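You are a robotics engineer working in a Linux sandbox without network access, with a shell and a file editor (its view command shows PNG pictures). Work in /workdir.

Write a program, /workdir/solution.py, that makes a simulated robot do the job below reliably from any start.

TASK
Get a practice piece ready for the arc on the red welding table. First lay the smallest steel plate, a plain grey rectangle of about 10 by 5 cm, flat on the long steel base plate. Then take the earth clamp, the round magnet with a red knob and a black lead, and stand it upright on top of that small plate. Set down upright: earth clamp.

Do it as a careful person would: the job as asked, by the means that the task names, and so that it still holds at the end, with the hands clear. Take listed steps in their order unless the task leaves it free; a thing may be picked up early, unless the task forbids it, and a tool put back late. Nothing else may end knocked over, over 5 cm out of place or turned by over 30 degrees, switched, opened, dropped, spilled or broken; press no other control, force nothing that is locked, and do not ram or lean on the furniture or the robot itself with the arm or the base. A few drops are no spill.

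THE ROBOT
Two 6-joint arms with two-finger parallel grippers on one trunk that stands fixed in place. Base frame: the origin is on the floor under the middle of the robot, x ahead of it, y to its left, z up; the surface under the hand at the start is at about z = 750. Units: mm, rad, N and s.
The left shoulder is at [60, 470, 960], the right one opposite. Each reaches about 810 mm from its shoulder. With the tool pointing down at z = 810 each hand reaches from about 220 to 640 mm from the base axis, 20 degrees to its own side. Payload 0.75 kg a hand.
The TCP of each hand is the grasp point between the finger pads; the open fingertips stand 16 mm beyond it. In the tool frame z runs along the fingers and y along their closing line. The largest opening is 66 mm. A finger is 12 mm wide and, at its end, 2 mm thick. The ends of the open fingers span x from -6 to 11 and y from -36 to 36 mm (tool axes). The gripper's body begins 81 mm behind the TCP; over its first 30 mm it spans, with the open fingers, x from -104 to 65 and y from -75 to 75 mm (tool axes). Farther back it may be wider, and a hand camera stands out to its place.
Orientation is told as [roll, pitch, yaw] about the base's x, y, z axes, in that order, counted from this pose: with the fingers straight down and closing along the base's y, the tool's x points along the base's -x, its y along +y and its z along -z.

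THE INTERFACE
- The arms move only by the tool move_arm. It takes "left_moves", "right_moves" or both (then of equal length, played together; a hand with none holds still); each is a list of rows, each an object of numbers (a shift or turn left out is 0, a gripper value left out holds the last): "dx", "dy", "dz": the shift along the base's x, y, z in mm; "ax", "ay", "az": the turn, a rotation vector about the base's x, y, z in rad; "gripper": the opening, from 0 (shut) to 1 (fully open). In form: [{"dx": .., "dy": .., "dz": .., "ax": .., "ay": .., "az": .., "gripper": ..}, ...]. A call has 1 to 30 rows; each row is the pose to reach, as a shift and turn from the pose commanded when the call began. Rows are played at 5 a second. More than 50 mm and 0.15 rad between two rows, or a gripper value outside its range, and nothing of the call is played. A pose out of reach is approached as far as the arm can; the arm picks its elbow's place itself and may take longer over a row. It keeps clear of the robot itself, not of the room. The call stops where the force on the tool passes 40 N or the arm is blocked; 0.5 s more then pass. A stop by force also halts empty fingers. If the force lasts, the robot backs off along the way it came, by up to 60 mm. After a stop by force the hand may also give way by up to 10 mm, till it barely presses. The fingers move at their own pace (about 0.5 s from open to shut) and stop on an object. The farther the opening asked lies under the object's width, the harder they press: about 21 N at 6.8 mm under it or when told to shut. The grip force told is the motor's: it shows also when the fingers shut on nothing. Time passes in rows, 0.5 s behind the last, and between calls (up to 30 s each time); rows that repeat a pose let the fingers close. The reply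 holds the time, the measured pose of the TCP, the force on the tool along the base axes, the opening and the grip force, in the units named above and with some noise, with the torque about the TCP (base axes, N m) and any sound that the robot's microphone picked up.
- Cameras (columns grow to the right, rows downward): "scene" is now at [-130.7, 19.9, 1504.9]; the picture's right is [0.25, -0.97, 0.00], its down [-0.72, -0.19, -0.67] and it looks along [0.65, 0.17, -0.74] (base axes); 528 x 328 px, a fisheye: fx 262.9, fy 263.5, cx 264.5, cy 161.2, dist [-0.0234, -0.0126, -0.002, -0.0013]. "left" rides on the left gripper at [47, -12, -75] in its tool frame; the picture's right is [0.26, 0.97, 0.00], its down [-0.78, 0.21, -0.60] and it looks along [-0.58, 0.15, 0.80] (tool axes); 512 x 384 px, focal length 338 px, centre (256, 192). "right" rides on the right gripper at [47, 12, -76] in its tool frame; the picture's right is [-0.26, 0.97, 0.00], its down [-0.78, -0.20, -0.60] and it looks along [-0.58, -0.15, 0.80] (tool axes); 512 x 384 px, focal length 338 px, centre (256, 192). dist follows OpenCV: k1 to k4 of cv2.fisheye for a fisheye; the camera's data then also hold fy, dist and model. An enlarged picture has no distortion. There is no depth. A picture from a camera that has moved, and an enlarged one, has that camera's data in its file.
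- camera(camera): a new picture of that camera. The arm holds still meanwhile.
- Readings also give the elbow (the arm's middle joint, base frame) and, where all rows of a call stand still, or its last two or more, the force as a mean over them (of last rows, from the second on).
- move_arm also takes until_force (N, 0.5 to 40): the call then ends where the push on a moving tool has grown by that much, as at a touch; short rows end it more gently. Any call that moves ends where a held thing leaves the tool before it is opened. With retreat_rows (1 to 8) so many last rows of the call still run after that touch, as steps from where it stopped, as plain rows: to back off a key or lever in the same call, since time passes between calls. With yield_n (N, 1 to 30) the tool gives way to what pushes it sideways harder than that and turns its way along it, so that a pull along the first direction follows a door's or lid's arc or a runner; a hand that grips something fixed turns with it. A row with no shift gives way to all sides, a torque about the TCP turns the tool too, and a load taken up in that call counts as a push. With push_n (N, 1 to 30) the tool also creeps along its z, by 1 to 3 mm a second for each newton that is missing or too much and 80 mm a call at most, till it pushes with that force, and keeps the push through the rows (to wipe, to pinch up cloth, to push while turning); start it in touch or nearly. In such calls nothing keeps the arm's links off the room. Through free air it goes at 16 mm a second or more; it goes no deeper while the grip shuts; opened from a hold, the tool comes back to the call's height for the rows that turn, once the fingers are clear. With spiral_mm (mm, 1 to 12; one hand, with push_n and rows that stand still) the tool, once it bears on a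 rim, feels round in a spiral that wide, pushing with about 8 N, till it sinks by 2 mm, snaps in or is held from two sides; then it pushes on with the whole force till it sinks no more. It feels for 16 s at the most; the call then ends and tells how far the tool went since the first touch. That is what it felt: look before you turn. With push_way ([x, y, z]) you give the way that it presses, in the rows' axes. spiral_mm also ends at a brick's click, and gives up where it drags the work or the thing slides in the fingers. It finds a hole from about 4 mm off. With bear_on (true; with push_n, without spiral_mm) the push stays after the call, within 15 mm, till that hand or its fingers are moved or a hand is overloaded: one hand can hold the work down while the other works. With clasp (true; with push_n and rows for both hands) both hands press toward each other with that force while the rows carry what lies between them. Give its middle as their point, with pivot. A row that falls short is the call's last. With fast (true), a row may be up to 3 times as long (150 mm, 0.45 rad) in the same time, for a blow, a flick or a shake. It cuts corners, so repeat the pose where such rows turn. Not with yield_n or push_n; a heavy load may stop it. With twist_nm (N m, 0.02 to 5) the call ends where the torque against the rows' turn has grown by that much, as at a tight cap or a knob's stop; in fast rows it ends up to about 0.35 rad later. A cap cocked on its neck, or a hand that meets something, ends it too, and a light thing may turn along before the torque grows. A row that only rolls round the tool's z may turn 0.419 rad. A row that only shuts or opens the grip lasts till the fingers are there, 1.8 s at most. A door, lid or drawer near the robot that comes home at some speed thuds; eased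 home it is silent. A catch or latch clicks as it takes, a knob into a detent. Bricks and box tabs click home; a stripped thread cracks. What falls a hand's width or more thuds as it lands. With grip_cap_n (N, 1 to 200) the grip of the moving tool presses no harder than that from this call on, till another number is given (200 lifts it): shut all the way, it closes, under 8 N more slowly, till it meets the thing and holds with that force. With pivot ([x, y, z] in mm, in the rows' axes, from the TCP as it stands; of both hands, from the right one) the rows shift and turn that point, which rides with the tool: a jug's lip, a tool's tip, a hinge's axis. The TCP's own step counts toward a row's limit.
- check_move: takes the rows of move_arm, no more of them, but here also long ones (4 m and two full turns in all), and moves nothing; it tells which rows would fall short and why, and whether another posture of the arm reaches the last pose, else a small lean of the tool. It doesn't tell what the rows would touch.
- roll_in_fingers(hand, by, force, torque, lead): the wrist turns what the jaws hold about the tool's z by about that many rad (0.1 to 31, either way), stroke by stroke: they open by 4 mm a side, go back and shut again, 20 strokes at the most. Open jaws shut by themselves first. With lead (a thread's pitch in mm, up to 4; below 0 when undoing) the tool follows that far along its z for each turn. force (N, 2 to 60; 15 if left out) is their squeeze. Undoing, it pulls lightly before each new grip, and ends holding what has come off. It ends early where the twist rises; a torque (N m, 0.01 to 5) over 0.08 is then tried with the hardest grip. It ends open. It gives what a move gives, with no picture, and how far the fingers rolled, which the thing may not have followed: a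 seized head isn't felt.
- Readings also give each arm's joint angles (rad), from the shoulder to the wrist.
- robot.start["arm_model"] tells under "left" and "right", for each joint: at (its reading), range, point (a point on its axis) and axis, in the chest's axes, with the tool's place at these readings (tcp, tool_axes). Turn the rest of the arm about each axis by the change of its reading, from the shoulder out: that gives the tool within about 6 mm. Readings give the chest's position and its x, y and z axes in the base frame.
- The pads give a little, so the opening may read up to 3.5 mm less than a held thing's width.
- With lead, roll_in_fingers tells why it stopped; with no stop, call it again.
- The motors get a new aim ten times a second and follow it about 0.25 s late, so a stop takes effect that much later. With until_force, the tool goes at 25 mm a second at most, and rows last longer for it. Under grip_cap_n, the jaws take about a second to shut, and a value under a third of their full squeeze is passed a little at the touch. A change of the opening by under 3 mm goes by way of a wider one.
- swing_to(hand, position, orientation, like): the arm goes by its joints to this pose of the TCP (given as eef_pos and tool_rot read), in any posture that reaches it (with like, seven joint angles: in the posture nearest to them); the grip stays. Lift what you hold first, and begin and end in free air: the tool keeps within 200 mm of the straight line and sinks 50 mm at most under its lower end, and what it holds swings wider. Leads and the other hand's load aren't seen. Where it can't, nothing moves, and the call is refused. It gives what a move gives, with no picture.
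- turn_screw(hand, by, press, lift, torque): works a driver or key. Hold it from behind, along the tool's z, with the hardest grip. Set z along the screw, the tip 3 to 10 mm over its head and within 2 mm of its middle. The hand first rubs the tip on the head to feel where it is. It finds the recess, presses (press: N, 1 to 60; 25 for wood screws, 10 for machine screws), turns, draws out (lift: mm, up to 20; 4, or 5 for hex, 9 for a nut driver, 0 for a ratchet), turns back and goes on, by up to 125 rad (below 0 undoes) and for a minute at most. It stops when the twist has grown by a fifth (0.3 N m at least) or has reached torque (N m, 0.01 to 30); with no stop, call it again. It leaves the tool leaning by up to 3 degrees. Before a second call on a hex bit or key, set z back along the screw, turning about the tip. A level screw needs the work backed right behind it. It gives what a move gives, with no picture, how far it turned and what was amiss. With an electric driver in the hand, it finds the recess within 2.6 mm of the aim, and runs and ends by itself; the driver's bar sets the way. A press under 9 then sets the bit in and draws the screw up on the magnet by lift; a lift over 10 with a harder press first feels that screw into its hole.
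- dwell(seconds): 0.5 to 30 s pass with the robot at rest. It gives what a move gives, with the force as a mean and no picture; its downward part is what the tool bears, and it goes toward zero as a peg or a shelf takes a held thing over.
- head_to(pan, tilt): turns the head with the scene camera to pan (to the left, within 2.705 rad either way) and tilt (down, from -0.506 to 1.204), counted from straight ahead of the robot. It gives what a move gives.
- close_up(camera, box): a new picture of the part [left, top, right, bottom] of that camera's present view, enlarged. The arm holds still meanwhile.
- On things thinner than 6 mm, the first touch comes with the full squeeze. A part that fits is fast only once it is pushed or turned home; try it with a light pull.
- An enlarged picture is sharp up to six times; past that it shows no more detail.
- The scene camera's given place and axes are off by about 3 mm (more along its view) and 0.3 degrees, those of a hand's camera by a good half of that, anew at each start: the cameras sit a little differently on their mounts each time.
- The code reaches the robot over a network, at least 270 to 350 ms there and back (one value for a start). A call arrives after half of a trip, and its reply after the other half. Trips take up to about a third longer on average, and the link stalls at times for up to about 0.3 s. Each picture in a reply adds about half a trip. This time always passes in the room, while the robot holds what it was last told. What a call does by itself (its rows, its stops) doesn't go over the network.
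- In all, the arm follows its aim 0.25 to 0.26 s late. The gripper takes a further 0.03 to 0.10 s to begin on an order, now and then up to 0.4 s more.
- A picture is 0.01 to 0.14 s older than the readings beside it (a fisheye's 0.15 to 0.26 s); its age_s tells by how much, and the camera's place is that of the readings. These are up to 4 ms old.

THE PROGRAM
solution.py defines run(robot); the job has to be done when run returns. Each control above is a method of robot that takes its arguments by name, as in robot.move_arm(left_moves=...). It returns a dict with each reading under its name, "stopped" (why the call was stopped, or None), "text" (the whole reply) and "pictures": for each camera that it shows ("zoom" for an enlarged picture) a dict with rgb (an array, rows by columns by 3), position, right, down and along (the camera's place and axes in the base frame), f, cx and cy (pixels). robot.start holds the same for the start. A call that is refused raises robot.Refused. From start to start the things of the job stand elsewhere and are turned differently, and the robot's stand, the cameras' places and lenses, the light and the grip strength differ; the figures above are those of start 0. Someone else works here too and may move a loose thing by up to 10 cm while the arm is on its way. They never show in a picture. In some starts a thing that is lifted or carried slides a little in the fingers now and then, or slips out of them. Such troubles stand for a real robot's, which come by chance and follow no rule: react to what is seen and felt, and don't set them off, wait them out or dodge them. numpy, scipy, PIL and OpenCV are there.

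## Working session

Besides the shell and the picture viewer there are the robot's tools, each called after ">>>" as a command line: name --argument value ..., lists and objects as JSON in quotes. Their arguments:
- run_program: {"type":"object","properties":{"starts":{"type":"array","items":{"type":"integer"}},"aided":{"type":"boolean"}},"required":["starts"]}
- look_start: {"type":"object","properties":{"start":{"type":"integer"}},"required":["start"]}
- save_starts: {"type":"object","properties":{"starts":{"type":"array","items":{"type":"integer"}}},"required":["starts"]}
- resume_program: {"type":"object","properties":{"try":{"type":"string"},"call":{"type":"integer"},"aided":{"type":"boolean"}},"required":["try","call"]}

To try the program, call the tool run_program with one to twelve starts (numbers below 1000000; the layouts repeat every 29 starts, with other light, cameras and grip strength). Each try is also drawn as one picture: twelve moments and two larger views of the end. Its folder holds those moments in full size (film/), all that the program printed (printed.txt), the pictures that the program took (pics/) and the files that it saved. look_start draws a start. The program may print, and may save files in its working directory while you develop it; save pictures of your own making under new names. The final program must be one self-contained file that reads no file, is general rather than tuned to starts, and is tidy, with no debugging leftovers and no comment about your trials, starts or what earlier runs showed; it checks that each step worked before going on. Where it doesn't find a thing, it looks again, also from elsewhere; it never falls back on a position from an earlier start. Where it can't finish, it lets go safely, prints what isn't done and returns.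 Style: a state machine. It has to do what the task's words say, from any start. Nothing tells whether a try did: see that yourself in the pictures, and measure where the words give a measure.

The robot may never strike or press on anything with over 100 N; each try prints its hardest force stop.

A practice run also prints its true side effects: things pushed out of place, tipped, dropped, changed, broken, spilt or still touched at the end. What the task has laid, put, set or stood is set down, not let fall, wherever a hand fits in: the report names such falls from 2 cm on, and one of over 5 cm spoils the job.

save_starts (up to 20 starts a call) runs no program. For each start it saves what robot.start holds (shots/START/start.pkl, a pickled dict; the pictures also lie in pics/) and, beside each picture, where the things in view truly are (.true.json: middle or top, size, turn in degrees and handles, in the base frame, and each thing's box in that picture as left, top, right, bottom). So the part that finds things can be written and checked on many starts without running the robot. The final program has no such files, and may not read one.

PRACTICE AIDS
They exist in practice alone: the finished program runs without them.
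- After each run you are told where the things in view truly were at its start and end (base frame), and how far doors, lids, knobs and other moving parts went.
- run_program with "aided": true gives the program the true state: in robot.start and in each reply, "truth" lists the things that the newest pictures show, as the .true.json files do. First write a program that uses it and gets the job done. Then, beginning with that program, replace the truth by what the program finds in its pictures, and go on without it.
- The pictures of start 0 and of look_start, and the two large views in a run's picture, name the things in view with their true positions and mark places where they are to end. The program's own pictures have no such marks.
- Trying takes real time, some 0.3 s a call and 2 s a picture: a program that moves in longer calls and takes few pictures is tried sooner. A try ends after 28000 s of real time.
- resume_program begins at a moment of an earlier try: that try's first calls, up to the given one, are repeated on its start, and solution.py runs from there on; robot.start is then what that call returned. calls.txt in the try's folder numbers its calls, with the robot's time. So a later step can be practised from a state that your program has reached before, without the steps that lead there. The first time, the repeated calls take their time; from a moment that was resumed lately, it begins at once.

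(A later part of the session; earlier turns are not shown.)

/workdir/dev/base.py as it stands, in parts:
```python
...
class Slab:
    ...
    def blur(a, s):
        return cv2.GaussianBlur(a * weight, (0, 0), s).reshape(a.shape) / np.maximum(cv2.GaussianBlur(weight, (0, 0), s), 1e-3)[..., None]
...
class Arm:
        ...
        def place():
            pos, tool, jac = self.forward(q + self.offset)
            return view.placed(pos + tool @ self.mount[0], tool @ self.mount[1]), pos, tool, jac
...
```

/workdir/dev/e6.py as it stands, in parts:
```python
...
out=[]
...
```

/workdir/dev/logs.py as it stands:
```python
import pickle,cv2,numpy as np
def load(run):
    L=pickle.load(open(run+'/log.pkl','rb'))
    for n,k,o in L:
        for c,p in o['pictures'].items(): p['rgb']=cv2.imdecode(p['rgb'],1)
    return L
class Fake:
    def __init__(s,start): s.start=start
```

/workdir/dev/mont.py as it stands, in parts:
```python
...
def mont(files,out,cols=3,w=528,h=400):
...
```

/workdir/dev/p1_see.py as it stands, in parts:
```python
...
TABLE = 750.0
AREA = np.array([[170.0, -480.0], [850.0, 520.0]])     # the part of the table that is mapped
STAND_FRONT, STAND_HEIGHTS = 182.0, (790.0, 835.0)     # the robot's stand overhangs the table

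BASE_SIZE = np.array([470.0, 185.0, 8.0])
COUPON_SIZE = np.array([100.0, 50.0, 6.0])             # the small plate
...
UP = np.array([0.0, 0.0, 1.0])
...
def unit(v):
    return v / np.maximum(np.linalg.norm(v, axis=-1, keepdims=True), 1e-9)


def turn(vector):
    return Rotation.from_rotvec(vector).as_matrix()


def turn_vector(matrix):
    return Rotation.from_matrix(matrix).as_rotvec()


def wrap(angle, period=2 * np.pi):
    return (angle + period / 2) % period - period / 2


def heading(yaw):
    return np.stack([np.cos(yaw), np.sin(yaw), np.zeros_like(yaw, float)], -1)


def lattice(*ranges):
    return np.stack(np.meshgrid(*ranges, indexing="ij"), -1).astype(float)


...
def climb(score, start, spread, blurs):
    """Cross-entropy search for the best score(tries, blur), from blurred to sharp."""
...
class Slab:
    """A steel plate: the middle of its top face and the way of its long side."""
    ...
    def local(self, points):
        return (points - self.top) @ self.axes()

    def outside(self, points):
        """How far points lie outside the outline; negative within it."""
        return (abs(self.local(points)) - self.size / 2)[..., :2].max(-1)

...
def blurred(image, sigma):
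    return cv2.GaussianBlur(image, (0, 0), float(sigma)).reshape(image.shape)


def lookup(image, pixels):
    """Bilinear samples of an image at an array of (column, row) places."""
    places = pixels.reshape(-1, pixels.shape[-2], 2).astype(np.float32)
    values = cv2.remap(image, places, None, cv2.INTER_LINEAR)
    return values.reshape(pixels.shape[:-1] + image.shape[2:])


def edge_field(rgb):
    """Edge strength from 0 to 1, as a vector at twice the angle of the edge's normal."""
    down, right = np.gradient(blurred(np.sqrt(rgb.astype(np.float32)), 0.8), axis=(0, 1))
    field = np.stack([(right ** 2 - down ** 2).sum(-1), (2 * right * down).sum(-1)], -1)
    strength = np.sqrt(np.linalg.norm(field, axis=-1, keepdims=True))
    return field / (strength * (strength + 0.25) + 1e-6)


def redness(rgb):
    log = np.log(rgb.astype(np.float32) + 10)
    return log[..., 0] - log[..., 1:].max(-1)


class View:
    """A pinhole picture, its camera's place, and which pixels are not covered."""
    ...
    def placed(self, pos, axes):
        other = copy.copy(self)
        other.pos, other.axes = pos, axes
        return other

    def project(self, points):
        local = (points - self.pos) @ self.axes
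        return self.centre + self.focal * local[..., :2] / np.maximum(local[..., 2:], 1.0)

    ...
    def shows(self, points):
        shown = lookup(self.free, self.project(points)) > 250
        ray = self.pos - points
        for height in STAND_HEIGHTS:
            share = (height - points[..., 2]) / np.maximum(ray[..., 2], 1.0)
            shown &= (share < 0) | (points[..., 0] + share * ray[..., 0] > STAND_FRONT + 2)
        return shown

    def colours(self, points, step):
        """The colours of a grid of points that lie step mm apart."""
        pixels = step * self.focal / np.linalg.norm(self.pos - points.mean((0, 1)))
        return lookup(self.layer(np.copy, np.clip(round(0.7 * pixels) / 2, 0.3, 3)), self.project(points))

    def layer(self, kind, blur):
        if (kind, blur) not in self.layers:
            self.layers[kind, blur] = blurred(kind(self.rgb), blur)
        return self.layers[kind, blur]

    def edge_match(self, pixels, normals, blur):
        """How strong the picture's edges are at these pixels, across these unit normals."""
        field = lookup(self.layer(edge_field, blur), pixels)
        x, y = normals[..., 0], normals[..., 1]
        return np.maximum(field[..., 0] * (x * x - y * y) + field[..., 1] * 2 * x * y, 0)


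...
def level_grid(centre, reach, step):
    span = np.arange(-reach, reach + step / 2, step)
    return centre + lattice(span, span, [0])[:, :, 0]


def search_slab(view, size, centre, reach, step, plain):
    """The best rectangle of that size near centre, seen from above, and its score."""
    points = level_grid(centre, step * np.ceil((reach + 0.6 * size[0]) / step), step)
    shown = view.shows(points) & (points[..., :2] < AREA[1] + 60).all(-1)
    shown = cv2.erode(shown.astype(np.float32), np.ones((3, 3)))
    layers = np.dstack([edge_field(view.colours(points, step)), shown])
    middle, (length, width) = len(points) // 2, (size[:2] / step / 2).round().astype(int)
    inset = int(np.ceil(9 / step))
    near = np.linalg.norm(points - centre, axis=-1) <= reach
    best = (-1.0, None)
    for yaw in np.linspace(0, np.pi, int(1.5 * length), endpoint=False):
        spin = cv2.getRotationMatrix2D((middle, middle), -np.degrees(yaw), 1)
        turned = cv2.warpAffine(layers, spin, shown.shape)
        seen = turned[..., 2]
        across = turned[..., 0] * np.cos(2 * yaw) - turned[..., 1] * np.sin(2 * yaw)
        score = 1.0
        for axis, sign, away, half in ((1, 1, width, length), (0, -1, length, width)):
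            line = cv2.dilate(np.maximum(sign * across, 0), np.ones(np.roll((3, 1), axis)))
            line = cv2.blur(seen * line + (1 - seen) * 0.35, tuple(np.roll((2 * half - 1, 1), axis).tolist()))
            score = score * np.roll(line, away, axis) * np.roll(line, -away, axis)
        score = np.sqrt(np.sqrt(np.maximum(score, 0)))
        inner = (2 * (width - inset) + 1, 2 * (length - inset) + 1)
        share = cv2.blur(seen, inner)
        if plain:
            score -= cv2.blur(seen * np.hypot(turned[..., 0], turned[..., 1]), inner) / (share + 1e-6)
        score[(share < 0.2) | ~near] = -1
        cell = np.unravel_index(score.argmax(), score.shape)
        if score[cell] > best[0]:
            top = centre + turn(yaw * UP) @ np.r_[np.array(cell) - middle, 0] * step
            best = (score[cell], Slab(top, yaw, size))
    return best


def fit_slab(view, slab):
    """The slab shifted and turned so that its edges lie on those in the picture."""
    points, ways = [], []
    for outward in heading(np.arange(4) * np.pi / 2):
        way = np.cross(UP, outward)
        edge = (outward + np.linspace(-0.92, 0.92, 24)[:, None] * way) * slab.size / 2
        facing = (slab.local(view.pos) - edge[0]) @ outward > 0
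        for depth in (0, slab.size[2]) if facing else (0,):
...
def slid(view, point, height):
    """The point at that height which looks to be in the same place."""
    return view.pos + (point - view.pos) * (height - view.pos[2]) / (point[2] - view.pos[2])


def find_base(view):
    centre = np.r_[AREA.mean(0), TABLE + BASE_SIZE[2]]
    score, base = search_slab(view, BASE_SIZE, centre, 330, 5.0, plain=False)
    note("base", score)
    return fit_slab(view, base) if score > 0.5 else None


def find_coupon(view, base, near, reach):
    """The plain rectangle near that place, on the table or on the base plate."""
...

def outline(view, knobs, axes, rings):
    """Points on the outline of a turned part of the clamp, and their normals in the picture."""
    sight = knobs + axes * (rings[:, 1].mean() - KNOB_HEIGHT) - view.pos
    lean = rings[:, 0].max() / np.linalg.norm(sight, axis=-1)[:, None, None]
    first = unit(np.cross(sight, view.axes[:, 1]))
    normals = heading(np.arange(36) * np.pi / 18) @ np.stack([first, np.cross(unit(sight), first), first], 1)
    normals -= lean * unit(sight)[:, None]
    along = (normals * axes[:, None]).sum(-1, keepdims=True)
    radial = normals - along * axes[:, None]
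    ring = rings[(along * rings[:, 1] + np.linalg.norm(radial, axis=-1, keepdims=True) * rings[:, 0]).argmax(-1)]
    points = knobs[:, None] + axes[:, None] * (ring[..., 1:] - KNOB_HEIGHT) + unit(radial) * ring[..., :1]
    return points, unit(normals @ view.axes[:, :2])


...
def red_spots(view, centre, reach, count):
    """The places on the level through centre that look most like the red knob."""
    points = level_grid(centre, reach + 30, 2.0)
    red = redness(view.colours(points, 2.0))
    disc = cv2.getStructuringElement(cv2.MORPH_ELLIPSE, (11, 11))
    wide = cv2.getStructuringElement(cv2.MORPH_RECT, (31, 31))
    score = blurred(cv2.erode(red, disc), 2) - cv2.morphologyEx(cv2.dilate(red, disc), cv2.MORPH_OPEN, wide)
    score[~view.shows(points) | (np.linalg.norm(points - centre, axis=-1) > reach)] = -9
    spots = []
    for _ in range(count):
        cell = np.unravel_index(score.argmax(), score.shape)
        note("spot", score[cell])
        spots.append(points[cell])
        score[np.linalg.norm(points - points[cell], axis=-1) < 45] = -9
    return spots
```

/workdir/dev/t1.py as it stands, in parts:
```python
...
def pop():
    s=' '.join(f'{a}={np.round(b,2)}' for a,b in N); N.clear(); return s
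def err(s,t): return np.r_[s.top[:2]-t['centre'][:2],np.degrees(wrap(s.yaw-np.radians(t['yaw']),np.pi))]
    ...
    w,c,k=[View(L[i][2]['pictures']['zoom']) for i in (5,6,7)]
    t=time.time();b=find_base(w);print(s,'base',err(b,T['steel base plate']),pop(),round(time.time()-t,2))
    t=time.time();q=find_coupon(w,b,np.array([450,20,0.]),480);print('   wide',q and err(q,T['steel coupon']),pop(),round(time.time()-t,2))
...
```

```bash
cd /workdir; cat > dev/t2.py <<'E'
import sys,time; sys.path.insert(0,'dev')
from logs import *; from mont import mont
exec(open('dev/p1_see.py').read())
np.set_printoptions(precision=2,suppress=True,linewidth=170)
def note(*a): pass
for s in (1,4,5,9,11,16,17,18):
    L=load(f'runs/005_start{s}')
    T={t['name']:t for t in L[5][2]['truth']}
    w,c,k=[View(L[i][2]['pictures']['zoom']) for i in (5,6,7)]
    b=find_base(w);q=find_coupon(c,b,np.array(T['steel coupon']['centre']),40)
    xs=np.arange(160,205,0.5);out=[]
    for y0 in (-300,-100,100,250):
        P=lattice(xs,np.arange(y0-50,y0+50,2.),[833])[:,:,0]
        v=lookup(w.rgb.astype(np.float32),w.project(P)).mean(1)[:,0]
        g=np.diff(v);i=g.argmax();sl=slice(max(i-4,0),i+5);out.append((xs[:-1][sl]+.25)@g[sl]/g[sl].sum())
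    print(s,np.array(out),'coupon err',q.top[:2]-T['steel coupon']['centre'][:2],T['steel coupon']['centre'],'base yaw err',np.degrees(wrap(b.yaw-np.pi/2,np.pi)).round(2))
E
python3 dev/t2.py; sed -n 1,60p dev/e6.py | head -50
```

```text
1 [177.99 178.91 179.79 180.5 ] coupon err [ 2.98 -0.99] [341.0, 145.0, 753.0] base yaw err -0.22
4 [176.88 175.67 174.31 173.32] coupon err [-3.81  4.69] [399.0, 148.0, 753.0] base yaw err 0.47
5 [175.59 175.87 191.84 176.29] coupon err [-1.48 -3.79] [292.0, 289.0, 753.0] base yaw err -0.16
9 [180.22 179.69 179.06 178.59] coupon err [ 0.91 -2.9 ] [360.0, 94.0, 753.0] base yaw err 0.44
11 [184.34 184.01 183.63 183.35] coupon err [ 6.49 -3.23] [243.0, 280.0, 753.0] base yaw err 0.23
16 [169.94 170.26 170.61 170.79] coupon err [-6.82  2.55] [298.0, 113.0, 753.0] base yaw err -0.06
import sys;sys.path.insert(0,'dev')
from base import *;from logs import *
from PIL import Image
L=load('runs/004_start0');rig=Rig(Fake(L[0][2]));A=rig.arms['left']
out=[]
for i,off in((88,[3.6,0.9,0.1,-6.1,-3.,0.9]),(90,[3.4,1.,-0.2,-6.4,-3.2,0.9])):
    rig.state.update(L[i-1][2]);A.offset=np.radians(off);pos,tool=A.frame()
    v=View(L[i][2]['pictures']['left']).placed(pos+tool@A.mount[0],tool@A.mount[1])
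    im=cv2.resize((255*(v.rgb/255.)**.6).astype(np.uint8),None,fx=1.5,fy=1.5)
    for z in (750,770,790,810,833):
        x=-131.5+(217+131.5)*(1500-z)/750
        p=v.project(np.array([[x,150,z],[x,330,z]]))*1.5
        cv2.line(im,tuple(p[0].astype(int)),tuple(p[1].astype(int)),(0,255,0));cv2.putText(im,f'{z} {x:.0f}',tuple(p.mean(0).astype(int)),0,.4,(255,255,0))
    out.append(im)
Image.fromarray(np.hstack(out)).save('dev/a.png')Traceback (most recent call last):
  File "/workdir/dev/t2.py", line 16, in <module>
    print(s,np.array(out),'coupon err',q.top[:2]-T['steel coupon']['centre'][:2],T['steel coupon']['centre'],'base yaw err',np.degrees(wrap(b.yaw-np.pi/2,np.pi)).round(2))
                                       ^^^^^
AttributeError: 'NoneType' object has no attribute 'top'
```

```bash
cd /workdir; python3 - <<'E'
s=open('dev/p1_see.py').read()
s=s.replace("STAND_FRONT, STAND_HEIGHTS = 182.0, (790.0, 835.0)     #","STAND_FRONT, STAND_HEIGHTS = 177.5, (790.0, 833.0)     #")
s=s.replace("> STAND_FRONT + 2)","> STAND_FRONT + 3)")
s=s.replace("""    shown = view.shows(points) & (points[..., :2] < AREA[1] + 60).all(-1)
    shown = cv2.erode(shown.astype(np.float32), np.ones((3, 3)))
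""","""    shown = cv2.erode(view.shows(points).astype(np.float32), np.ones((5, 5)))
""")
s=s.replace("    near = np.linalg.norm(points - centre, axis=-1) <= reach\n","")
s=s.replace("""        score[(share < 0.2) | ~near] = -1
""","""        allowed = cv2.warpAffine(near, spin, shown.shape) > 0
        score[(share < 0.2) | ~allowed] = -1
""")
s=s.replace("    best = (-1.0, None)\n","    near = within(points, centre, reach).astype(np.uint8)\n    best = (-1.0, None)\n")
s=s.replace('''def search_slab(''','''def within(points, centre, reach):
    on_table = ((points[..., :2] > AREA[0]) & (points[..., :2] < AREA[1] - 70)).all(-1)
    return on_table & (np.linalg.norm(points - centre, axis=-1) <= reach)


def find_stand(view):
    """How far ahead, and how skew, the head camera shows the stand's front edge."""
    across = np.linspace(-250, 350, 120)

    def score(tries, blur):
        x, y, z = np.broadcast_arrays(STAND_FRONT + tries[:, :1] - tries[:, 1:] * across, across, STAND_HEIGHTS[1])
        pixels, red = view.project(np.stack([x, y, z], -1)), view.layer(redness, blur)
        return (lookup(red, pixels - [0, blur]) - lookup(red, pixels + [0, blur])).mean(-1)

    return climb(score, [0, 0], [5.0, 0.006], [3, 1])


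def search_slab(''')
i=s.index("    points = level_grid(centre, reach + 30, 2.0)");j=s.index("    spots = []")
s=s[:i]+'''    points = level_grid(centre, reach + 20, 2.0)
    disc = cv2.getStructuringElement(cv2.MORPH_ELLIPSE, (11, 11))
    score = blurred(cv2.erode(redness(view.colours(points, 2.0)), disc), 1.5)
    score[~view.shows(points) | ~within(points, centre, reach)] = -9
'''+s[j:]
open('dev/p1_see.py','w').write(s)
s=open('dev/t1.py').read()
s=s.replace("    t=time.time();b=find_base","""    sh,sk=find_stand(w);Q=turn(-sk*UP);piv=np.array([STAND_FRONT,0,0]);print('stand',sh,sk)
    w,c,k=[v.placed(piv+Q@(v.pos-piv-[sh,0,0]),Q@v.axes) for v in (w,c,k)]
    t=time.time();b=find_base""")
s=s.replace("{np.round(b,2)}","{np.round(np.float64(b),2)}")
open('dev/t1.py','w').write(s)
E
python3 dev/t1.py
```

```text
stand 1.528848498636979 -0.004672885188902578
1 base [ 1.83 -2.06  0.04] base=0.73 0.24
   wide [ 0.57 -0.68  0.5 ] coupon=0.72 0.57
   near [ 0.78 -0.22  0.43] coupon=0.77 0.11
   spots [array([ 5.36, -1.1 ,  0.  ]), array([249.01, 313.3 ,   0.  ]), array([ 416.03, -323.35,    0.  ])] spot=0.67 spot=0.48 spot=0.41 0.07
   clamp 0.67 [ 0.32 -1.16  1.69] [ 0. -0.  1.] spot=0.65 clamp parts=[0.59 0.82 0.6  0.79] 0.25
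stand -2.94709450176082 0.006088072696754381
4 base [-0.1   2.27  0.12] base=0.73 0.24
   wide [ 0.13  3.03 -0.22] coupon=0.71 0.54
   near [ 0.06  3.35 -0.15] coupon=0.78 0.11
   spots [array([5.44, 1.8 , 0.  ]), array([253.02, 320.13,   0.  ]), array([ 388.61, -200.59,    0.  ])] spot=0.62 spot=0.39 spot=0.34 0.06
   clamp 0.69 [-0.36  2.65  2.46] [ 0.01 -0.    1.  ] spot=0.59 clamp parts=[0.62 0.81 0.63 0.78] 0.24
stand -0.9052908303715753 0.0004556321710450979
5 base [-0.89 -4.72 -0.19] base=0.77 0.21
   wide [-0.43 -4.04 -0.32] coupon=0.58 0.51
   near [-0.44 -3.84 -0.39] coupon=0.62 0.1
   spots [array([ 1.26, -3.91,  0.  ]), array([258.67, 298.7 ,   0.  ]), array([ 437.49, -400.83,    0.  ])] spot=0.62 spot=0.45 spot=0.43 0.06
   clamp 0.64 [-1.   -4.13  2.4 ] [ 0.01 -0.    1.  ] spot=0.63 clamp parts=[0.56 0.79 0.55 0.79] 0.25
stand 1.2798636465302193 0.003053758746960826
9 base [-0.81 -3.95  0.26] base=0.74 0.22
   wide [-0.06 -3.66 -0.86] coupon=0.74 0.52
   near [-0.09 -3.45 -0.42] coupon=0.79 0.12
   spots [array([ 2.31, -2.14,  0.  ]), array([251.86, 312.25,   0.  ]), array([ 422.81, -318.5 ,    0.  ])] spot=0.67 spot=0.56 spot=0.5 0.07
   clamp 0.66 [ 3.01 -3.28 -3.79] [ 0.01 -0.    1.  ] spot=0.65 clamp parts=[0.58 0.78 0.62 0.8 ] 0.25
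stand 6.7211827157024375 0.0032850140304543753
11 base [ 3.1  -7.3   0.04] base=0.74 0.21
   wide [ 0.91 -3.27 -0.86] coupon=0.35 0.5
   near [ 0.68 -3.45 -0.25] coupon=0.39 0.1
   spots [array([ 5.06, -4.99,  0.  ]), array([258.54, 309.41,   0.  ]), array([ 476.65, -366.54,    0.  ])] spot=0.67 spot=0.53 spot=0.47 0.07
   clamp 0.67 [-3.32 -5.54  7.46] [-0.  0.  1.] spot=0.66 clamp parts=[0.6  0.81 0.59 0.8 ] 0.25
stand -7.504803332137543 -0.0012923895586581479
16 base [1.68 0.1  0.01] base=0.77 0.23
   wide [ 0.92  2.6  -0.01] coupon=0.71 0.51
   near [0.54 2.7  0.07] coupon=0.74 0.11
   spots [array([1.59, 1.55, 0.  ]), array([ 392.62, -198.88,    0.  ]), array([255.07, 331.66,   0.  ])] spot=0.64 spot=0.44 spot=0.44 0.07
   clamp 0.64 [-1.85  1.37  7.03] [ 0.04 -0.01  1.  ] spot=0.61 clamp parts=[0.51 0.83 0.64 0.77] 0.25
stand -4.1144836376866625 -0.0017835937215776795
17 base [ 1.99 -4.88  0.21] base=0.76 0.23
   wide [ 0.77 -2.92 -0.55] coupon=0.26 0.52
   near [ 0.52 -3.37 -0.58] coupon=0.29 0.1
   spots [array([257.85, 311.35,   0.  ]), array([ 6.33, -5.01,  0.  ]), array([ 432.73, -339.06,    0.  ])] spot=0.58 spot=0.57 spot=0.47 0.07
   clamp 0.0 [214.33 255.66  -9.67] [0.06 0.03 1.  ] spot=-9.0 clamp parts=[0. 0. 0. 0.] 0.24
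stand -7.253361647502986 -0.0019228447604903564
18 base [-1.96  5.37  0.04] base=0.74 0.21
   wide [-1.94  5.31  0.64] coupon=0.39 0.49
   near [-1.54  5.84  0.04] coupon=0.44 0.11
   spots [array([3.33, 3.93, 0.  ]), array([256.81, 310.47,   0.  ]), array([ 433.66, -389.06,    0.  ])] spot=0.77 spot=0.61 spot=0.59 0.07
   clamp 0.66 [-0.75  4.22  1.39] [ 0.01 -0.01  1.  ] spot=0.79 clamp parts=[0.58 0.81 0.58 0.8 ] 0.25
```

```bash
cd /workdir; cat > dev/t3.py <<'E'
import sys,time; sys.path.insert(0,'dev')
from logs import *; from mont import mont
exec(open('dev/p1_see.py').read())
def note(*a): print(a)
ims=[]
for s in (5,11,17,18):
    L=load(f'runs/005_start{s}')
    T={t['name']:t for t in L[5][2]['truth']}
    w,c,k=[View(L[i][2]['pictures']['zoom']) for i in (5,6,7)]
    sh,sk=find_stand(w);Q=turn(-sk*UP);piv=np.array([STAND_FRONT,0,0])
    w,c,k=[v.placed(piv+Q@(v.pos-piv-[sh,0,0]),Q@v.axes) for v in (w,c,k)]
    P=level_grid(np.array(T['steel coupon']['centre'])+[0,0,3],80,2.0)
    rgb=c.colours(P,2.0);f=np.linalg.norm(edge_field(rgb),axis=-1);sh=cv2.erode(c.shows(P).astype(np.float32),np.ones((5,5)))
    up=lambda a:cv2.resize(a[::-1,::-1],None,fx=5,fy=5,interpolation=0)
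    ims+=[c.rgb,up(rgb),up(np.dstack([f*255,f*255,(1-sh)*255]).astype(np.uint8))]
mont(ims,'dev/a.png',6,320,320)
E
python3 dev/t3.py
```

```text
(no output)
```

View /workdir/dev/a.png

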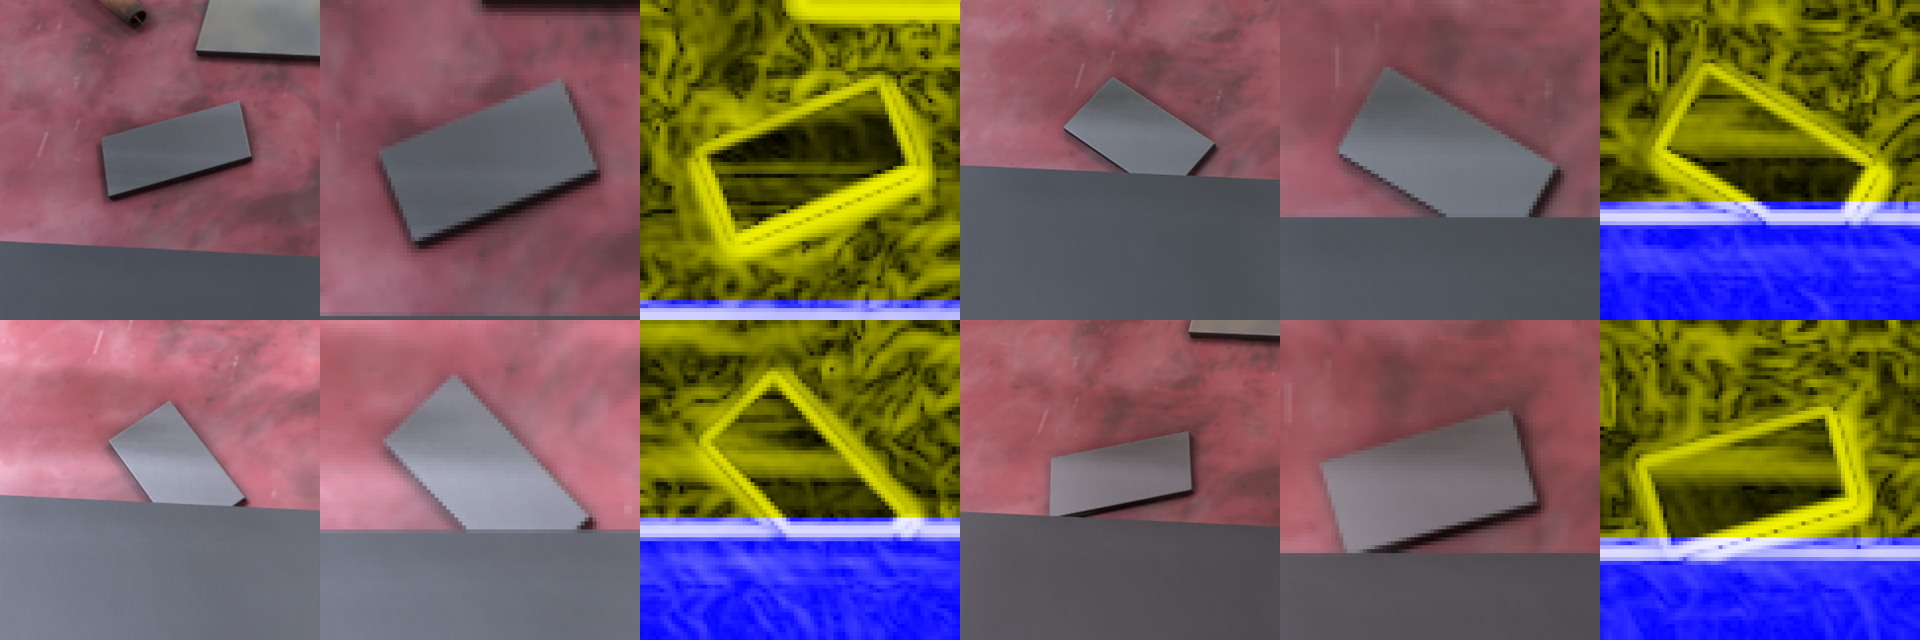

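```bash
cd /workdir; python3 - <<'E'
s=open('dev/p1_see.py').read()
s=s.replace('''def redness(rgb):''','''def roughness(rgb):
    """Fine detail from 0 to 1; soft shadows and sheen don't count."""
    tone = np.sqrt(rgb.astype(np.float32))
    detail = np.linalg.norm(blurred(tone, 0.9) - blurred(tone, 1.5), axis=-1)
    return detail ** 2 / (detail ** 2 + R0 ** 2)


def redness(rgb):''')
s=s.replace("""    layers = np.dstack([edge_field(view.colours(points, step)), shown])
""","""    rgb = view.colours(points, step)
    layers = np.dstack([edge_field(rgb), roughness(rgb), shown])
""")
s=s.replace("seen = turned[..., 2]","seen = turned[..., 3]")
s=s.replace("cv2.blur(seen * np.hypot(turned[..., 0], turned[..., 1]), inner)","cv2.blur(seen * turned[..., 2], inner)")
s=s.replace("np.ones((5, 5)))","np.ones((7, 7)))")
open('dev/p1_see.py','w').write(s)
E
cat > dev/t4.py <<'E'
import sys,time; sys.path.insert(0,'dev')
from logs import *; from mont import mont
exec(open('dev/p1_see.py').read())
def note(*a): pass
D=[]
for run,i,j in [(f'005_start{s}',5,6) for s in (1,4,5,9,11,16,17,18)]+[('004_start0',49,50)]:
    L=load('runs/'+run)
    T={t['name']:t for t in L[i][2]['truth']}
    w,c=[View(L[i][2]['pictures']['zoom']) for i in (i,j)]
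    sh,sk=find_stand(w);Q=turn(-sk*UP);piv=np.array([STAND_FRONT,0,0])
    w,c=[v.placed(piv+Q@(v.pos-piv-[sh,0,0]),Q@v.axes) for v in (w,c)]
    D.append((run,w,c,np.array(T['steel coupon']['centre'])+[0,0,3]))
W=within
for R0 in (0.06,0.1,0.15):
    print(R0)
    for run,w,c,t in D:
        within=W
        a=search_slab(w,COUPON_SIZE,t,12,2.,True)[0];b=search_slab(c,COUPON_SIZE,t,12,2.,True)[0]
        within=lambda p,c,r:W(p,c,r)&(np.linalg.norm(p-t,axis=-1)>45)
        f=search_slab(w,COUPON_SIZE,np.array([450,20,756.]),480,2.,True);g=search_slab(c,COUPON_SIZE,t,100,2.,True)
        print('  ',run,'wide %.2f false %.2f'%(a,f[0]),f[1].top.round(),'near %.2f false %.2f'%(b,g[0]))
E
python3 dev/t4.py
```

```text
0.06
   005_start1 wide 0.74 false 0.33 [ 616. -202.  756.] near 0.80 false 0.07
   005_start4 wide 0.75 false 0.32 [ 612. -248.  756.] near 0.82 false 0.23
   005_start5 wide 0.65 false 0.32 [ 510. -154.  756.] near 0.67 false 0.09
   005_start9 wide 0.75 false 0.35 [ 562. -252.  756.] near 0.81 false 0.22
   005_start11 wide 0.46 false 0.31 [ 518. -210.  756.] near 0.49 false 0.34
   005_start16 wide 0.75 false 0.40 [ 614. -350.  756.] near 0.79 false 0.15
   005_start17 wide 0.35 false 0.33 [ 564. -206.  756.] near 0.37 false 0.21
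   005_start18 wide 0.54 false 0.33 [398. 252. 756.] near 0.57 false 0.26
   004_start0 wide 0.57 false 0.31 [ 556. -198.  756.] near 0.64 false 0.26
0.1
   005_start1 wide 0.77 false 0.40 [ 616. -202.  756.] near 0.81 false 0.22
   005_start4 wide 0.78 false 0.38 [ 612. -248.  756.] near 0.83 false 0.31
   005_start5 wide 0.71 false 0.37 [401. 242. 756.] near 0.74 false 0.21
   005_start9 wide 0.78 false 0.41 [ 562. -252.  756.] near 0.82 false 0.30
   005_start11 wide 0.55 false 0.37 [ 518. -210.  756.] near 0.58 false 0.36
   005_start16 wide 0.77 false 0.45 [ 614. -350.  756.] near 0.81 false 0.27
   005_start17 wide 0.47 false 0.38 [ 564. -206.  756.] near 0.48 false 0.28
   005_start18 wide 0.63 false 0.40 [398. 252. 756.] near 0.66 false 0.31
   004_start0 wide 0.60 false 0.37 [ 556. -198.  756.] near 0.65 false 0.31
0.15
   005_start1 wide 0.78 false 0.42 [ 616. -202.  756.] near 0.81 false 0.32
   005_start4 wide 0.78 false 0.41 [ 612. -248.  756.] near 0.83 false 0.34
   005_start5 wide 0.74 false 0.40 [401. 242. 756.] near 0.78 false 0.30
   005_start9 wide 0.78 false 0.43 [ 562. -252.  756.] near 0.83 false 0.33
   005_start11 wide 0.60 false 0.40 [ 518. -210.  756.] near 0.62 false 0.38
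   005_start16 wide 0.78 false 0.47 [ 614. -350.  756.] near 0.81 false 0.32
   005_start17 wide 0.52 false 0.40 [ 564. -206.  756.] near 0.54 false 0.31
   005_start18 wide 0.67 false 0.43 [398. 252. 756.] near 0.70 false 0.34
   004_start0 wide 0.60 false 0.39 [ 556. -198.  756.] near 0.65 false 0.34
```

```bash
cd /workdir; python3 - <<'E'
s=open('dev/p1_see.py').read()
s=s.replace("R0 ** 2","0.01")
i=s.index("def search_slab(");j=s.index("def outline(")
s=s[:i]+'''def search_slab(view, size, centre, reach, step, plain):
    """Rectangles of that size near centre, seen from above; the likeliest first."""
    points = level_grid(centre, step * np.ceil((reach + 0.6 * size[0]) / step), step)
    shown = cv2.erode(view.shows(points).astype(np.float32), np.ones((7, 7)))
    rgb = view.colours(points, step)
    layers = np.dstack([edge_field(rgb), plain * roughness(rgb), shown])
    near = within(points, centre, reach).astype(np.uint8)
    middle, (length, width) = len(points) // 2, (size[:2] / step / 2).round().astype(int)
    inner = (2 * width - 9, 2 * length - 9)
    found = []
    for yaw in np.linspace(0, np.pi, int(1.5 * length), endpoint=False):
        spin = cv2.getRotationMatrix2D((middle, middle), -np.degrees(yaw), 1)
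        first, second, rough, seen = cv2.split(cv2.warpAffine(layers, spin, shown.shape))
        across = first * np.cos(2 * yaw) - second * np.sin(2 * yaw)
        weakness = 0.0
        for axis, sign, away, half in ((1, 1, width, length), (0, -1, length, width)):
            line = cv2.dilate(np.maximum(sign * across, 0), np.ones(np.roll((3, 1), axis)))
            line = cv2.blur(seen * line + (1 - seen) * 0.45, np.roll((2 * half - 1, 1), axis).tolist())
            weak = 0.25 / (line * line + 1e-3)
            weakness = weakness + np.roll(weak, away, axis) + np.roll(weak, -away, axis)
        share = cv2.blur(seen, inner)
        score = 1 / np.sqrt(weakness) - cv2.blur(seen * rough, inner) / (abs(share) + 1e-6)
        score[(share < 0.2) | (cv2.warpAffine(near, spin, shown.shape) == 0)] = -1
        cell = np.unravel_index(score.argmax(), score.shape)
        top = centre + turn(yaw * UP) @ np.r_[np.array(cell) - middle, 0] * step
        found.append((score[cell], Slab(top, yaw, size)))
    slabs = []
    for score, slab in sorted(found, key=lambda pair: -pair[0]):
        if score > 0.25 and all(np.linalg.norm(slab.top - other.top) > 15 for other in slabs):
            note("search", score)
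            slabs.append(slab)
    return slabs[:3]


def fit_slab(view, slab):
    """The slab laid onto the picture's edges, and how clear its weakest visible side is."""
    lines, ways, sides = [], [], []
    for side, outward in enumerate(heading(np.arange(4) * np.pi / 2)):
        way = np.cross(UP, outward)
        edge = (outward + np.linspace(-0.92, 0.92, 24)[:, None] * way) * slab.size / 2
        facing = (slab.local(view.pos) - edge[0]) @ outward > 0
        for depth in (0, slab.size[2]) if facing else (0,):
            lines.append(edge - depth * UP)
            ways.append([way])
            sides.append(side)
    lines, ways, sides = np.array(lines), np.array(ways), np.array(sides)
    shown = view.shows(slab.top + lines @ slab.axes().T)

    def match(tries, blur):
        axes = turn(-tries[:, 2:] * UP)[:, None]
        points = np.c_[tries[:, :2], np.full(len(tries), slab.top[2])][:, None, None] + lines @ axes
        pixels = view.project(points)
        along = unit(view.project(points + ways @ axes) - pixels)
        return shown * view.edge_match(pixels, along[..., ::-1] * [1, -1], blur)

    scale = view.focal / np.linalg.norm(slab.top - view.pos)
    blurs = np.maximum(np.round(np.array([2.0, 1.0, 0.4]) * scale), 0.7)
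    best = climb(lambda tries, blur: match(tries, blur).sum((1, 2)), [*slab.top[:2], slab.yaw],
                 [3.0, 3.0, 5 / slab.size[0]], blurs)
    counts = shown.sum(-1)
    clear = match(best[None], blurs[-1])[0].sum(-1) / np.maximum(counts, 1)
    visible = [clear[(sides == side) & (counts > 4)].max() for side in set(sides[counts > 4])]
    note("sides", visible)
    return min(visible) if len(visible) > 2 else 0.0, Slab(np.r_[best[:2], slab.top[2]], best[2], slab.size)


def slid(view, point, height):
    """The point at that height which looks to be in the same place."""
    return view.pos + (point - view.pos) * (height - view.pos[2]) / (point[2] - view.pos[2])


def find_base(view):
    centre = np.r_[AREA.mean(0), TABLE + BASE_SIZE[2]]
    for guess in search_slab(view, BASE_SIZE, centre, 330, 5.0, plain=False):
        score, base = fit_slab(view, guess)
        if score > 0.3:
            return base
    return None


def find_coupon(view, base, near, reach):
    """The plain rectangle near that place, on the table or on the base plate."""
    def level(point):
        return (base.top[2] if base.outside(point) < 0 else TABLE) + COUPON_SIZE[2]

    for guess in search_slab(view, COUPON_SIZE, np.r_[near[:2], level(near)], reach, 2.0, plain=True):
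        guess.top = slid(view, guess.top, level(guess.top))
        score, coupon = fit_slab(view, guess)
        if score > 0.3:
            return coupon
    return None


'''+s[j:]
open('dev/p1_see.py','w').write(s)
E
cat > dev/p2_map.py <<'E'


# ---------------------------------------------------------------- the table

def texture(rgb, valid, fine, coarse):
    """Marks of a middling size in brightness and hue, at an even contrast."""
    log = np.log(rgb.astype(np.float32) + 8)
    layers = np.stack([log.mean(-1), 1.5 * (log[..., 0] - log[..., 2])], -1)
    weight = valid.astype(np.float32)[..., None]

    def smooth(image, sigma):
        return blurred(image * weight, sigma) / np.maximum(blurred(weight, sigma), 1e-3)

    band = smooth(layers, fine) - smooth(layers, coarse)
    return weight * band / np.sqrt(smooth((band * band).sum(-1, keepdims=True), 1.5 * coarse) + 0.006 ** 2)


class Table:
    """The head camera's picture of the table, with the plates that lie on it."""
    CELL = 3.0
    CLUTTER = 32.0     # how high anything unknown is taken to stand

    def __init__(self, view, base, coupon, clamp):
        self.view, self.base, self.clamp = view, base, clamp
        self.slabs = [slab for slab in (base, coupon) if slab]
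        points = self.grid(*AREA, self.CELL)
        busy = (roughness(view.colours(points, self.CELL)) > 0.8) & view.shows(points)
        for slab in self.slabs:
            for level in (slab.top[2], slab.top[2] - slab.size[2]):
                busy &= abs(slab.outside(slid(view, points, level))) > 8
        busy = cv2.morphologyEx(busy.astype(np.uint8), cv2.MORPH_CLOSE, np.ones((5, 5)))
        self.room = self.CELL * cv2.distanceTransform(1 - busy, cv2.DIST_L2, 5)
        _, labels, stats, _ = cv2.connectedComponentsWithStats(busy)
        bulky = (labels > 0) & (stats[labels, cv2.CC_STAT_AREA] * self.CELL ** 2 > 500)
        self.heights = np.where(bulky, TABLE + self.CLUTTER, np.where(base.outside(points) < 3, base.top[2], TABLE))

    def grid(self, low, high, step):
        low, high = np.maximum(low, AREA[0]), np.minimum(high, AREA[1])
        points = lattice(np.arange(low[0], high[0], step), np.arange(low[1], high[1], step), [TABLE])[:, :, 0]
        for slab in self.slabs:
            points[slab.outside(points) < 0, 2] = slab.top[2]
        return points

    def at(self, layer, points):
        cells = np.clip((points[..., :2] - AREA[0]) / self.CELL + 0.5, 0, np.array(layer.shape) - 1).astype(int)
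        return layer[cells[..., 0], cells[..., 1]]

    def seen(self, view, points):
        """The colours of points on the table, and which of them can be trusted."""
        rgb, ray = lookup(view.rgb, view.project(points)), view.pos - points
        valid = view.shows(points) & (np.linalg.norm(ray[..., :2], axis=-1) < 2.6 * ray[..., 2])
        for slab in self.slabs:
            valid &= (points[..., 2] >= slab.top[2]) | (slab.outside(slid(view, points, slab.top[2])) > 1.5)
        valid &= self.at(self.heights, points) < TABLE + self.CLUTTER
        return rgb, valid & (rgb.max(-1) > 55) & (rgb.min(-1) < 240)

    def footprint(self, view):
        height = view.pos[2] - TABLE
        middle = view.pos + view.axes[:, 2] * height / max(-view.axes[2, 2], 0.67)
        return middle[:2] - 1.5 * height - 30, middle[:2] + 1.5 * height + 30

    def search_turn(self, view, pivot):
        """The turn about the pivot, up to 11 degrees, that best lays the view on the map."""
        points = self.grid(*self.footprint(view), 2.0)
        known = texture(*self.seen(self.view, points), 2, 6)
        rgb, valid = self.seen(view, points)
        if valid.sum() < 900:
            return np.zeros(3)
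        pick = np.linspace(0, valid.sum() - 1, 900).astype(int)
        marks, places = texture(rgb, valid, 2, 6)[valid][pick], points[valid][pick]
        tries = lattice(*[np.linspace(-0.19, 0.19, 21)] * 3).reshape(-1, 3)
        tries = tries[np.linalg.norm(tries, axis=1) < 0.2]
        scores = []
        for turns in np.array_split(turn(tries), 10):
            eyes = (pivot + turns @ (view.pos - pivot))[:, None]
            rays = (places - view.pos) @ turns.transpose(0, 2, 1)
            hits = eyes + rays * (places[:, 2:] - eyes[..., 2:]) / rays[..., 2:]
            scores.append((lookup(known, (hits - points[0, 0])[..., 1::-1] / 2) * marks).sum((1, 2)))
        return tries[np.concatenate(scores).argmax()]

    def register(self, view, pivot, prior, first_turn):
        """The turn about the pivot and the shift that lay the view on the map, and their likeness."""
        change = np.r_[first_turn, 0, 0, 0]
        for step, fine, coarse, rounds in ((3.0, 1.5, 4.5, 6), (2.0, 1, 4, 5), (1.25, 1, 4, 4)):
            points = self.grid(*self.footprint(view), step)
            map_rgb, map_valid = self.seen(self.view, points)
            for _ in range(rounds):
                spin = turn(change[:3])
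                moved = view.placed(pivot + spin @ (view.pos - pivot) + change[3:], spin @ view.axes)
                rgb, valid = self.seen(moved, points)
                valid &= map_valid
                inner = cv2.erode(valid.astype(np.uint8), np.ones((3, 3))) > 0
                if inner.sum() * step ** 2 < 1500:
                    return change, 0.0
                old, new = texture(map_rgb, valid, fine, coarse), texture(rgb, valid, fine, coarse)
                both, old_power, new_power = (blurred(product.sum(-1), 2 * coarse)[inner]
                                              for product in (old * new, old * old, new * new))
                likeness = both / np.sqrt(old_power * new_power + 1e-6)
                by_x, by_y = (slope[inner] for slope in np.gradient((old + new) / 2, step, axis=(0, 1)))
                ray = points[inner] - moved.pos
                slope = np.stack([by_x, by_y, -(by_x * ray[:, :1] + by_y * ray[:, 1:2]) / ray[:, 2:]], -1)
                lever = (points[inner] - pivot - change[3:])[:, None]
                jacobian = np.concatenate([np.cross(lever, slope), slope], -1).reshape(-1, 6)
                misfit = (new - old)[inner].ravel()
                weight = np.repeat(np.clip(likeness, 0.05, 1) ** 3, 2) / (1 + misfit ** 2) * 0.05 / fine ** 2
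                weighted = jacobian.T * weight
                update = np.linalg.solve(weighted @ jacobian + prior, weighted @ misfit - prior @ change)
                change = np.r_[turn_vector(turn(update[:3]) @ spin), change[3:] + update[3:]]
        return change, likeness.mean()
E
python3 - <<'E'
s=open('/workdir/dev/p1_see.py').read()
s=s.replace("(height - view.pos[2]) / (point[2] - view.pos[2])","(height - view.pos[2]) / (point[..., 2:] - view.pos[2])")
open('/workdir/dev/p1_see.py','w').write(s)
E
cat > dev/t5.py <<'E'
import sys,time; sys.path.insert(0,'dev')
from logs import *; from mont import mont
exec(open('dev/p1_see.py').read());exec(open('dev/p2_map.py').read())
N=[]
def note(*a): N.append(a)
def pop():
    s=' '.join(f'{a}={np.round(np.float64(b),2)}' for a,b in N); N.clear(); return s
ims=[]
for run,i,j in [(f'005_start{s}',5,6) for s in (1,4,5,9,11,16,17,18)]+[('004_start0',49,50)]:
    L=load('runs/'+run)
    T={t['name']:t for t in L[i][2]['truth']}
    w,c=[View(L[i][2]['pictures']['zoom']) for i in (i,j)]
    sh,sk=find_stand(w);Q=turn(-sk*UP);piv=np.array([STAND_FRONT,0,0])
    w,c=[v.placed(piv+Q@(v.pos-piv-[sh,0,0]),Q@v.axes) for v in (w,c)]
    t=np.array(T['steel coupon']['centre'])+[0,0,3]
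    b=find_base(w);print(run,pop())
    for v,r in((w,480),(c,120)):
        for g in search_slab(v,COUPON_SIZE,t,r,2.,True):
            fit_slab(v,g);N.append(('d',np.linalg.norm(g.top-t)))
        print('    ',pop())
    q=find_coupon(c,b,t,30);N.clear()
    M=Table(w,b,q,None);P=M.grid(*AREA,3.);im=w.colours(P,3.).copy();im[M.room==0]=(0,255,0);im[M.heights>770]=(0,0,255)
    ims.append(cv2.resize(im[::-1,::-1],None,fx=1.8,fy=1.8))
mont(ims,'dev/a.png',3,610,410)
E
python3 dev/t5.py
```

```text
005_start1 search=0.71 search=0.54 search=0.52 search=0.51 search=0.47 search=0.46 search=0.46 search=0.45 search=0.44 search=0.44 search=0.43 search=0.42 search=0.42 search=0.42 search=0.41 search=0.41 search=0.4 search=0.4 search=0.39 search=0.39 search=0.38 search=0.38 search=0.38 search=0.37 search=0.36 search=0.36 sides=[0.71 0.89 0.72 0.56]
     search=0.76 search=0.32 search=0.28 search=0.27 search=0.27 search=0.25 sides=[0.62 0.86 0.71 0.71] d=2.0 sides=[0.06 0.3  0.05] d=465.15 sides=[0.26 0.09] d=400.5
     search=0.8 sides=[0.73 0.88 0.78 0.75] d=2.0
005_start4 search=0.72 search=0.54 search=0.51 search=0.49 search=0.48 search=0.48 search=0.47 search=0.46 search=0.44 search=0.44 search=0.44 search=0.43 search=0.43 search=0.43 search=0.43 search=0.42 search=0.42 search=0.42 search=0.4 search=0.4 search=0.4 search=0.39 search=0.39 search=0.39 search=0.38 search=0.37 search=0.36 search=0.36 sides=[0.74 0.88 0.74 0.54]
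     search=0.77 search=0.35 search=0.31 search=0.3 search=0.29 search=0.29 search=0.28 sides=[0.65 0.75 0.82 0.78] d=2.0 sides=[0.73 0.44] d=347.34 sides=[0.77 0.04] d=352.69
     search=0.83 sides=[0.74 0.77 0.89 0.83] d=2.0
005_start5 search=0.76 search=0.52 search=0.51 search=0.51 search=0.47 search=0.47 search=0.47 search=0.45 search=0.45 search=0.44 search=0.44 search=0.44 search=0.44 search=0.43 search=0.43 search=0.43 search=0.43 search=0.41 search=0.4 search=0.4 search=0.4 search=0.4 search=0.39 search=0.39 search=0.38 search=0.36 search=0.34 search=0.33 sides=[0.76 0.89 0.74 0.6 ]
     search=0.71 search=0.31 search=0.3 search=0.29 search=0.28 search=0.27 sides=[0.68 0.86 0.66 0.68] d=4.47 sides=[0.26 0.26 0.02] d=146.0 sides=[0.2  0.21 0.34] d=80.89
     search=0.74 search=0.5 search=0.26 sides=[0.75 0.86 0.77 0.69] d=4.47 sides=[0.76 0.83 0.05] d=118.07 sides=[0.11 0.73 0.04] d=108.68
005_start9 search=0.72 search=0.52 search=0.52 search=0.51 search=0.49 search=0.49 search=0.46 search=0.46 search=0.45 search=0.45 search=0.45 search=0.44 search=0.44 search=0.43 search=0.43 search=0.43 search=0.42 search=0.42 search=0.42 search=0.42 search=0.41 search=0.4 search=0.4 search=0.4 search=0.38 sides=[0.74 0.89 0.67 0.55]
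     search=0.77 search=0.34 search=0.34 search=0.32 search=0.3 search=0.28 sides=[0.69 0.82 0.77 0.73] d=4.47 sides=[0.26 0.12 0.09] d=410.47 sides=[0.87 0.   0.06] d=377.49
     search=0.82 sides=[0.66 0.88 0.85 0.74] d=4.47
005_start11 search=0.73 search=0.55 search=0.52 search=0.5 search=0.49 search=0.48 search=0.47 search=0.47 search=0.46 search=0.45 search=0.45 search=0.45 search=0.43 search=0.43 search=0.42 search=0.42 search=0.42 search=0.42 search=0.42 search=0.41 search=0.41 search=0.41 search=0.41 search=0.4 search=0.39 search=0.38 search=0.38 search=0.38 search=0.37 search=0.33 search=0.33 sides=[0.55 0.89 0.46 0.55]
     search=0.58 search=0.38 search=0.31 search=0.27 search=0.26 sides=[0.68 0.79 0.84 0.72] d=2.83 sides=[0.84 0.74 0.04] d=46.86 sides=[0.74 0.04] d=33.29
     search=0.6 search=0.41 search=0.33 search=0.29 sides=[0.69 0.86 0.87 0.74] d=2.83 sides=[0.87 0.74 0.02] d=46.86 sides=[0.74 0.02] d=34.41
005_start16 search=0.76 search=0.58 search=0.53 search=0.46 search=0.46 search=0.46 search=0.45 search=0.44 search=0.43 search=0.43 search=0.43 search=0.43 search=0.43 search=0.42 search=0.42 search=0.42 search=0.41 search=0.41 search=0.4 search=0.4 search=0.39 search=0.39 search=0.36 sides=[0.79 0.88 0.69 0.6 ]
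     search=0.77 search=0.32 search=0.31 search=0.3 search=0.3 search=0.3 search=0.29 search=0.29 search=0.29 search=0.29 search=0.29 search=0.27 sides=[0.68 0.86 0.74 0.75] d=4.0 sides=[0.28 0.02 0.21] d=124.87 sides=[0.29 0.15 0.11] d=442.11
     search=0.8 search=0.35 search=0.28 search=0.28 search=0.28 search=0.26 sides=[0.71 0.89 0.81 0.71] d=4.0 sides=[0.1  0.11] d=115.88 sides=[0.81 0.04 0.07] d=85.51
005_start17 search=0.74 search=0.56 search=0.53 search=0.53 search=0.5 search=0.47 search=0.45 search=0.44 search=0.44 search=0.44 search=0.43 search=0.43 search=0.43 search=0.43 search=0.43 search=0.41 search=0.4 search=0.39 search=0.39 search=0.39 search=0.39 search=0.39 search=0.39 sides=[0.74 0.9  0.71 0.58]
     search=0.49 search=0.32 search=0.31 search=0.31 search=0.29 sides=[0.69 0.74 0.73] d=5.66 sides=[0.74 0.06] d=37.2 sides=[0.63 0.06 0.31] d=140.43
     search=0.5 search=0.35 search=0.34 search=0.27 search=0.25 sides=[0.72 0.81 0.75] d=4.47 sides=[0.03 0.81 0.73] d=44.72 sides=[0.02 0.28 0.06] d=41.23
005_start18 search=0.72 search=0.51 search=0.5 search=0.5 search=0.47 search=0.46 search=0.45 search=0.45 search=0.44 search=0.44 search=0.44 search=0.43 search=0.43 search=0.43 search=0.43 search=0.42 search=0.42 search=0.42 search=0.42 search=0.41 search=0.41 search=0.41 search=0.39 search=0.39 search=0.38 search=0.38 search=0.37 search=0.35 search=0.32 sides=[0.74 0.88 0.74 0.57]
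     search=0.64 search=0.35 search=0.29 search=0.28 search=0.25 sides=[0.69 0.86 0.74 0.68] d=4.0 sides=[0.7  0.7  0.01] d=54.41 sides=[0.67 0.24 0.07] d=115.97
     search=0.67 search=0.35 search=0.3 search=0.29 search=0.26 sides=[0.69 0.86 0.82 0.68] d=6.0 sides=[0.69 0.71 0.01] d=54.41 sides=[0.7  0.05 0.01] d=114.56
004_start0 search=0.73 search=0.55 search=0.51 search=0.48 search=0.48 search=0.47 search=0.46 search=0.46 search=0.46 search=0.45 search=0.44 search=0.43 search=0.43 search=0.42 search=0.42 search=0.41 search=0.41 search=0.41 search=0.41 search=0.39 search=0.39 search=0.39 search=0.38 search=0.37 search=0.37 sides=[0.74 0.89 0.52 0.55]
     search=0.56 search=0.28 search=0.28 search=0.26 search=0.26 sides=[0.32 0.26 0.83 0.61] d=4.0 sides=[0.65 0.59] d=422.8 sides=[0.52 0.02 0.27] d=386.43
     search=0.61 sides=[0.48 0.49 0.88 0.67] d=4.0
```

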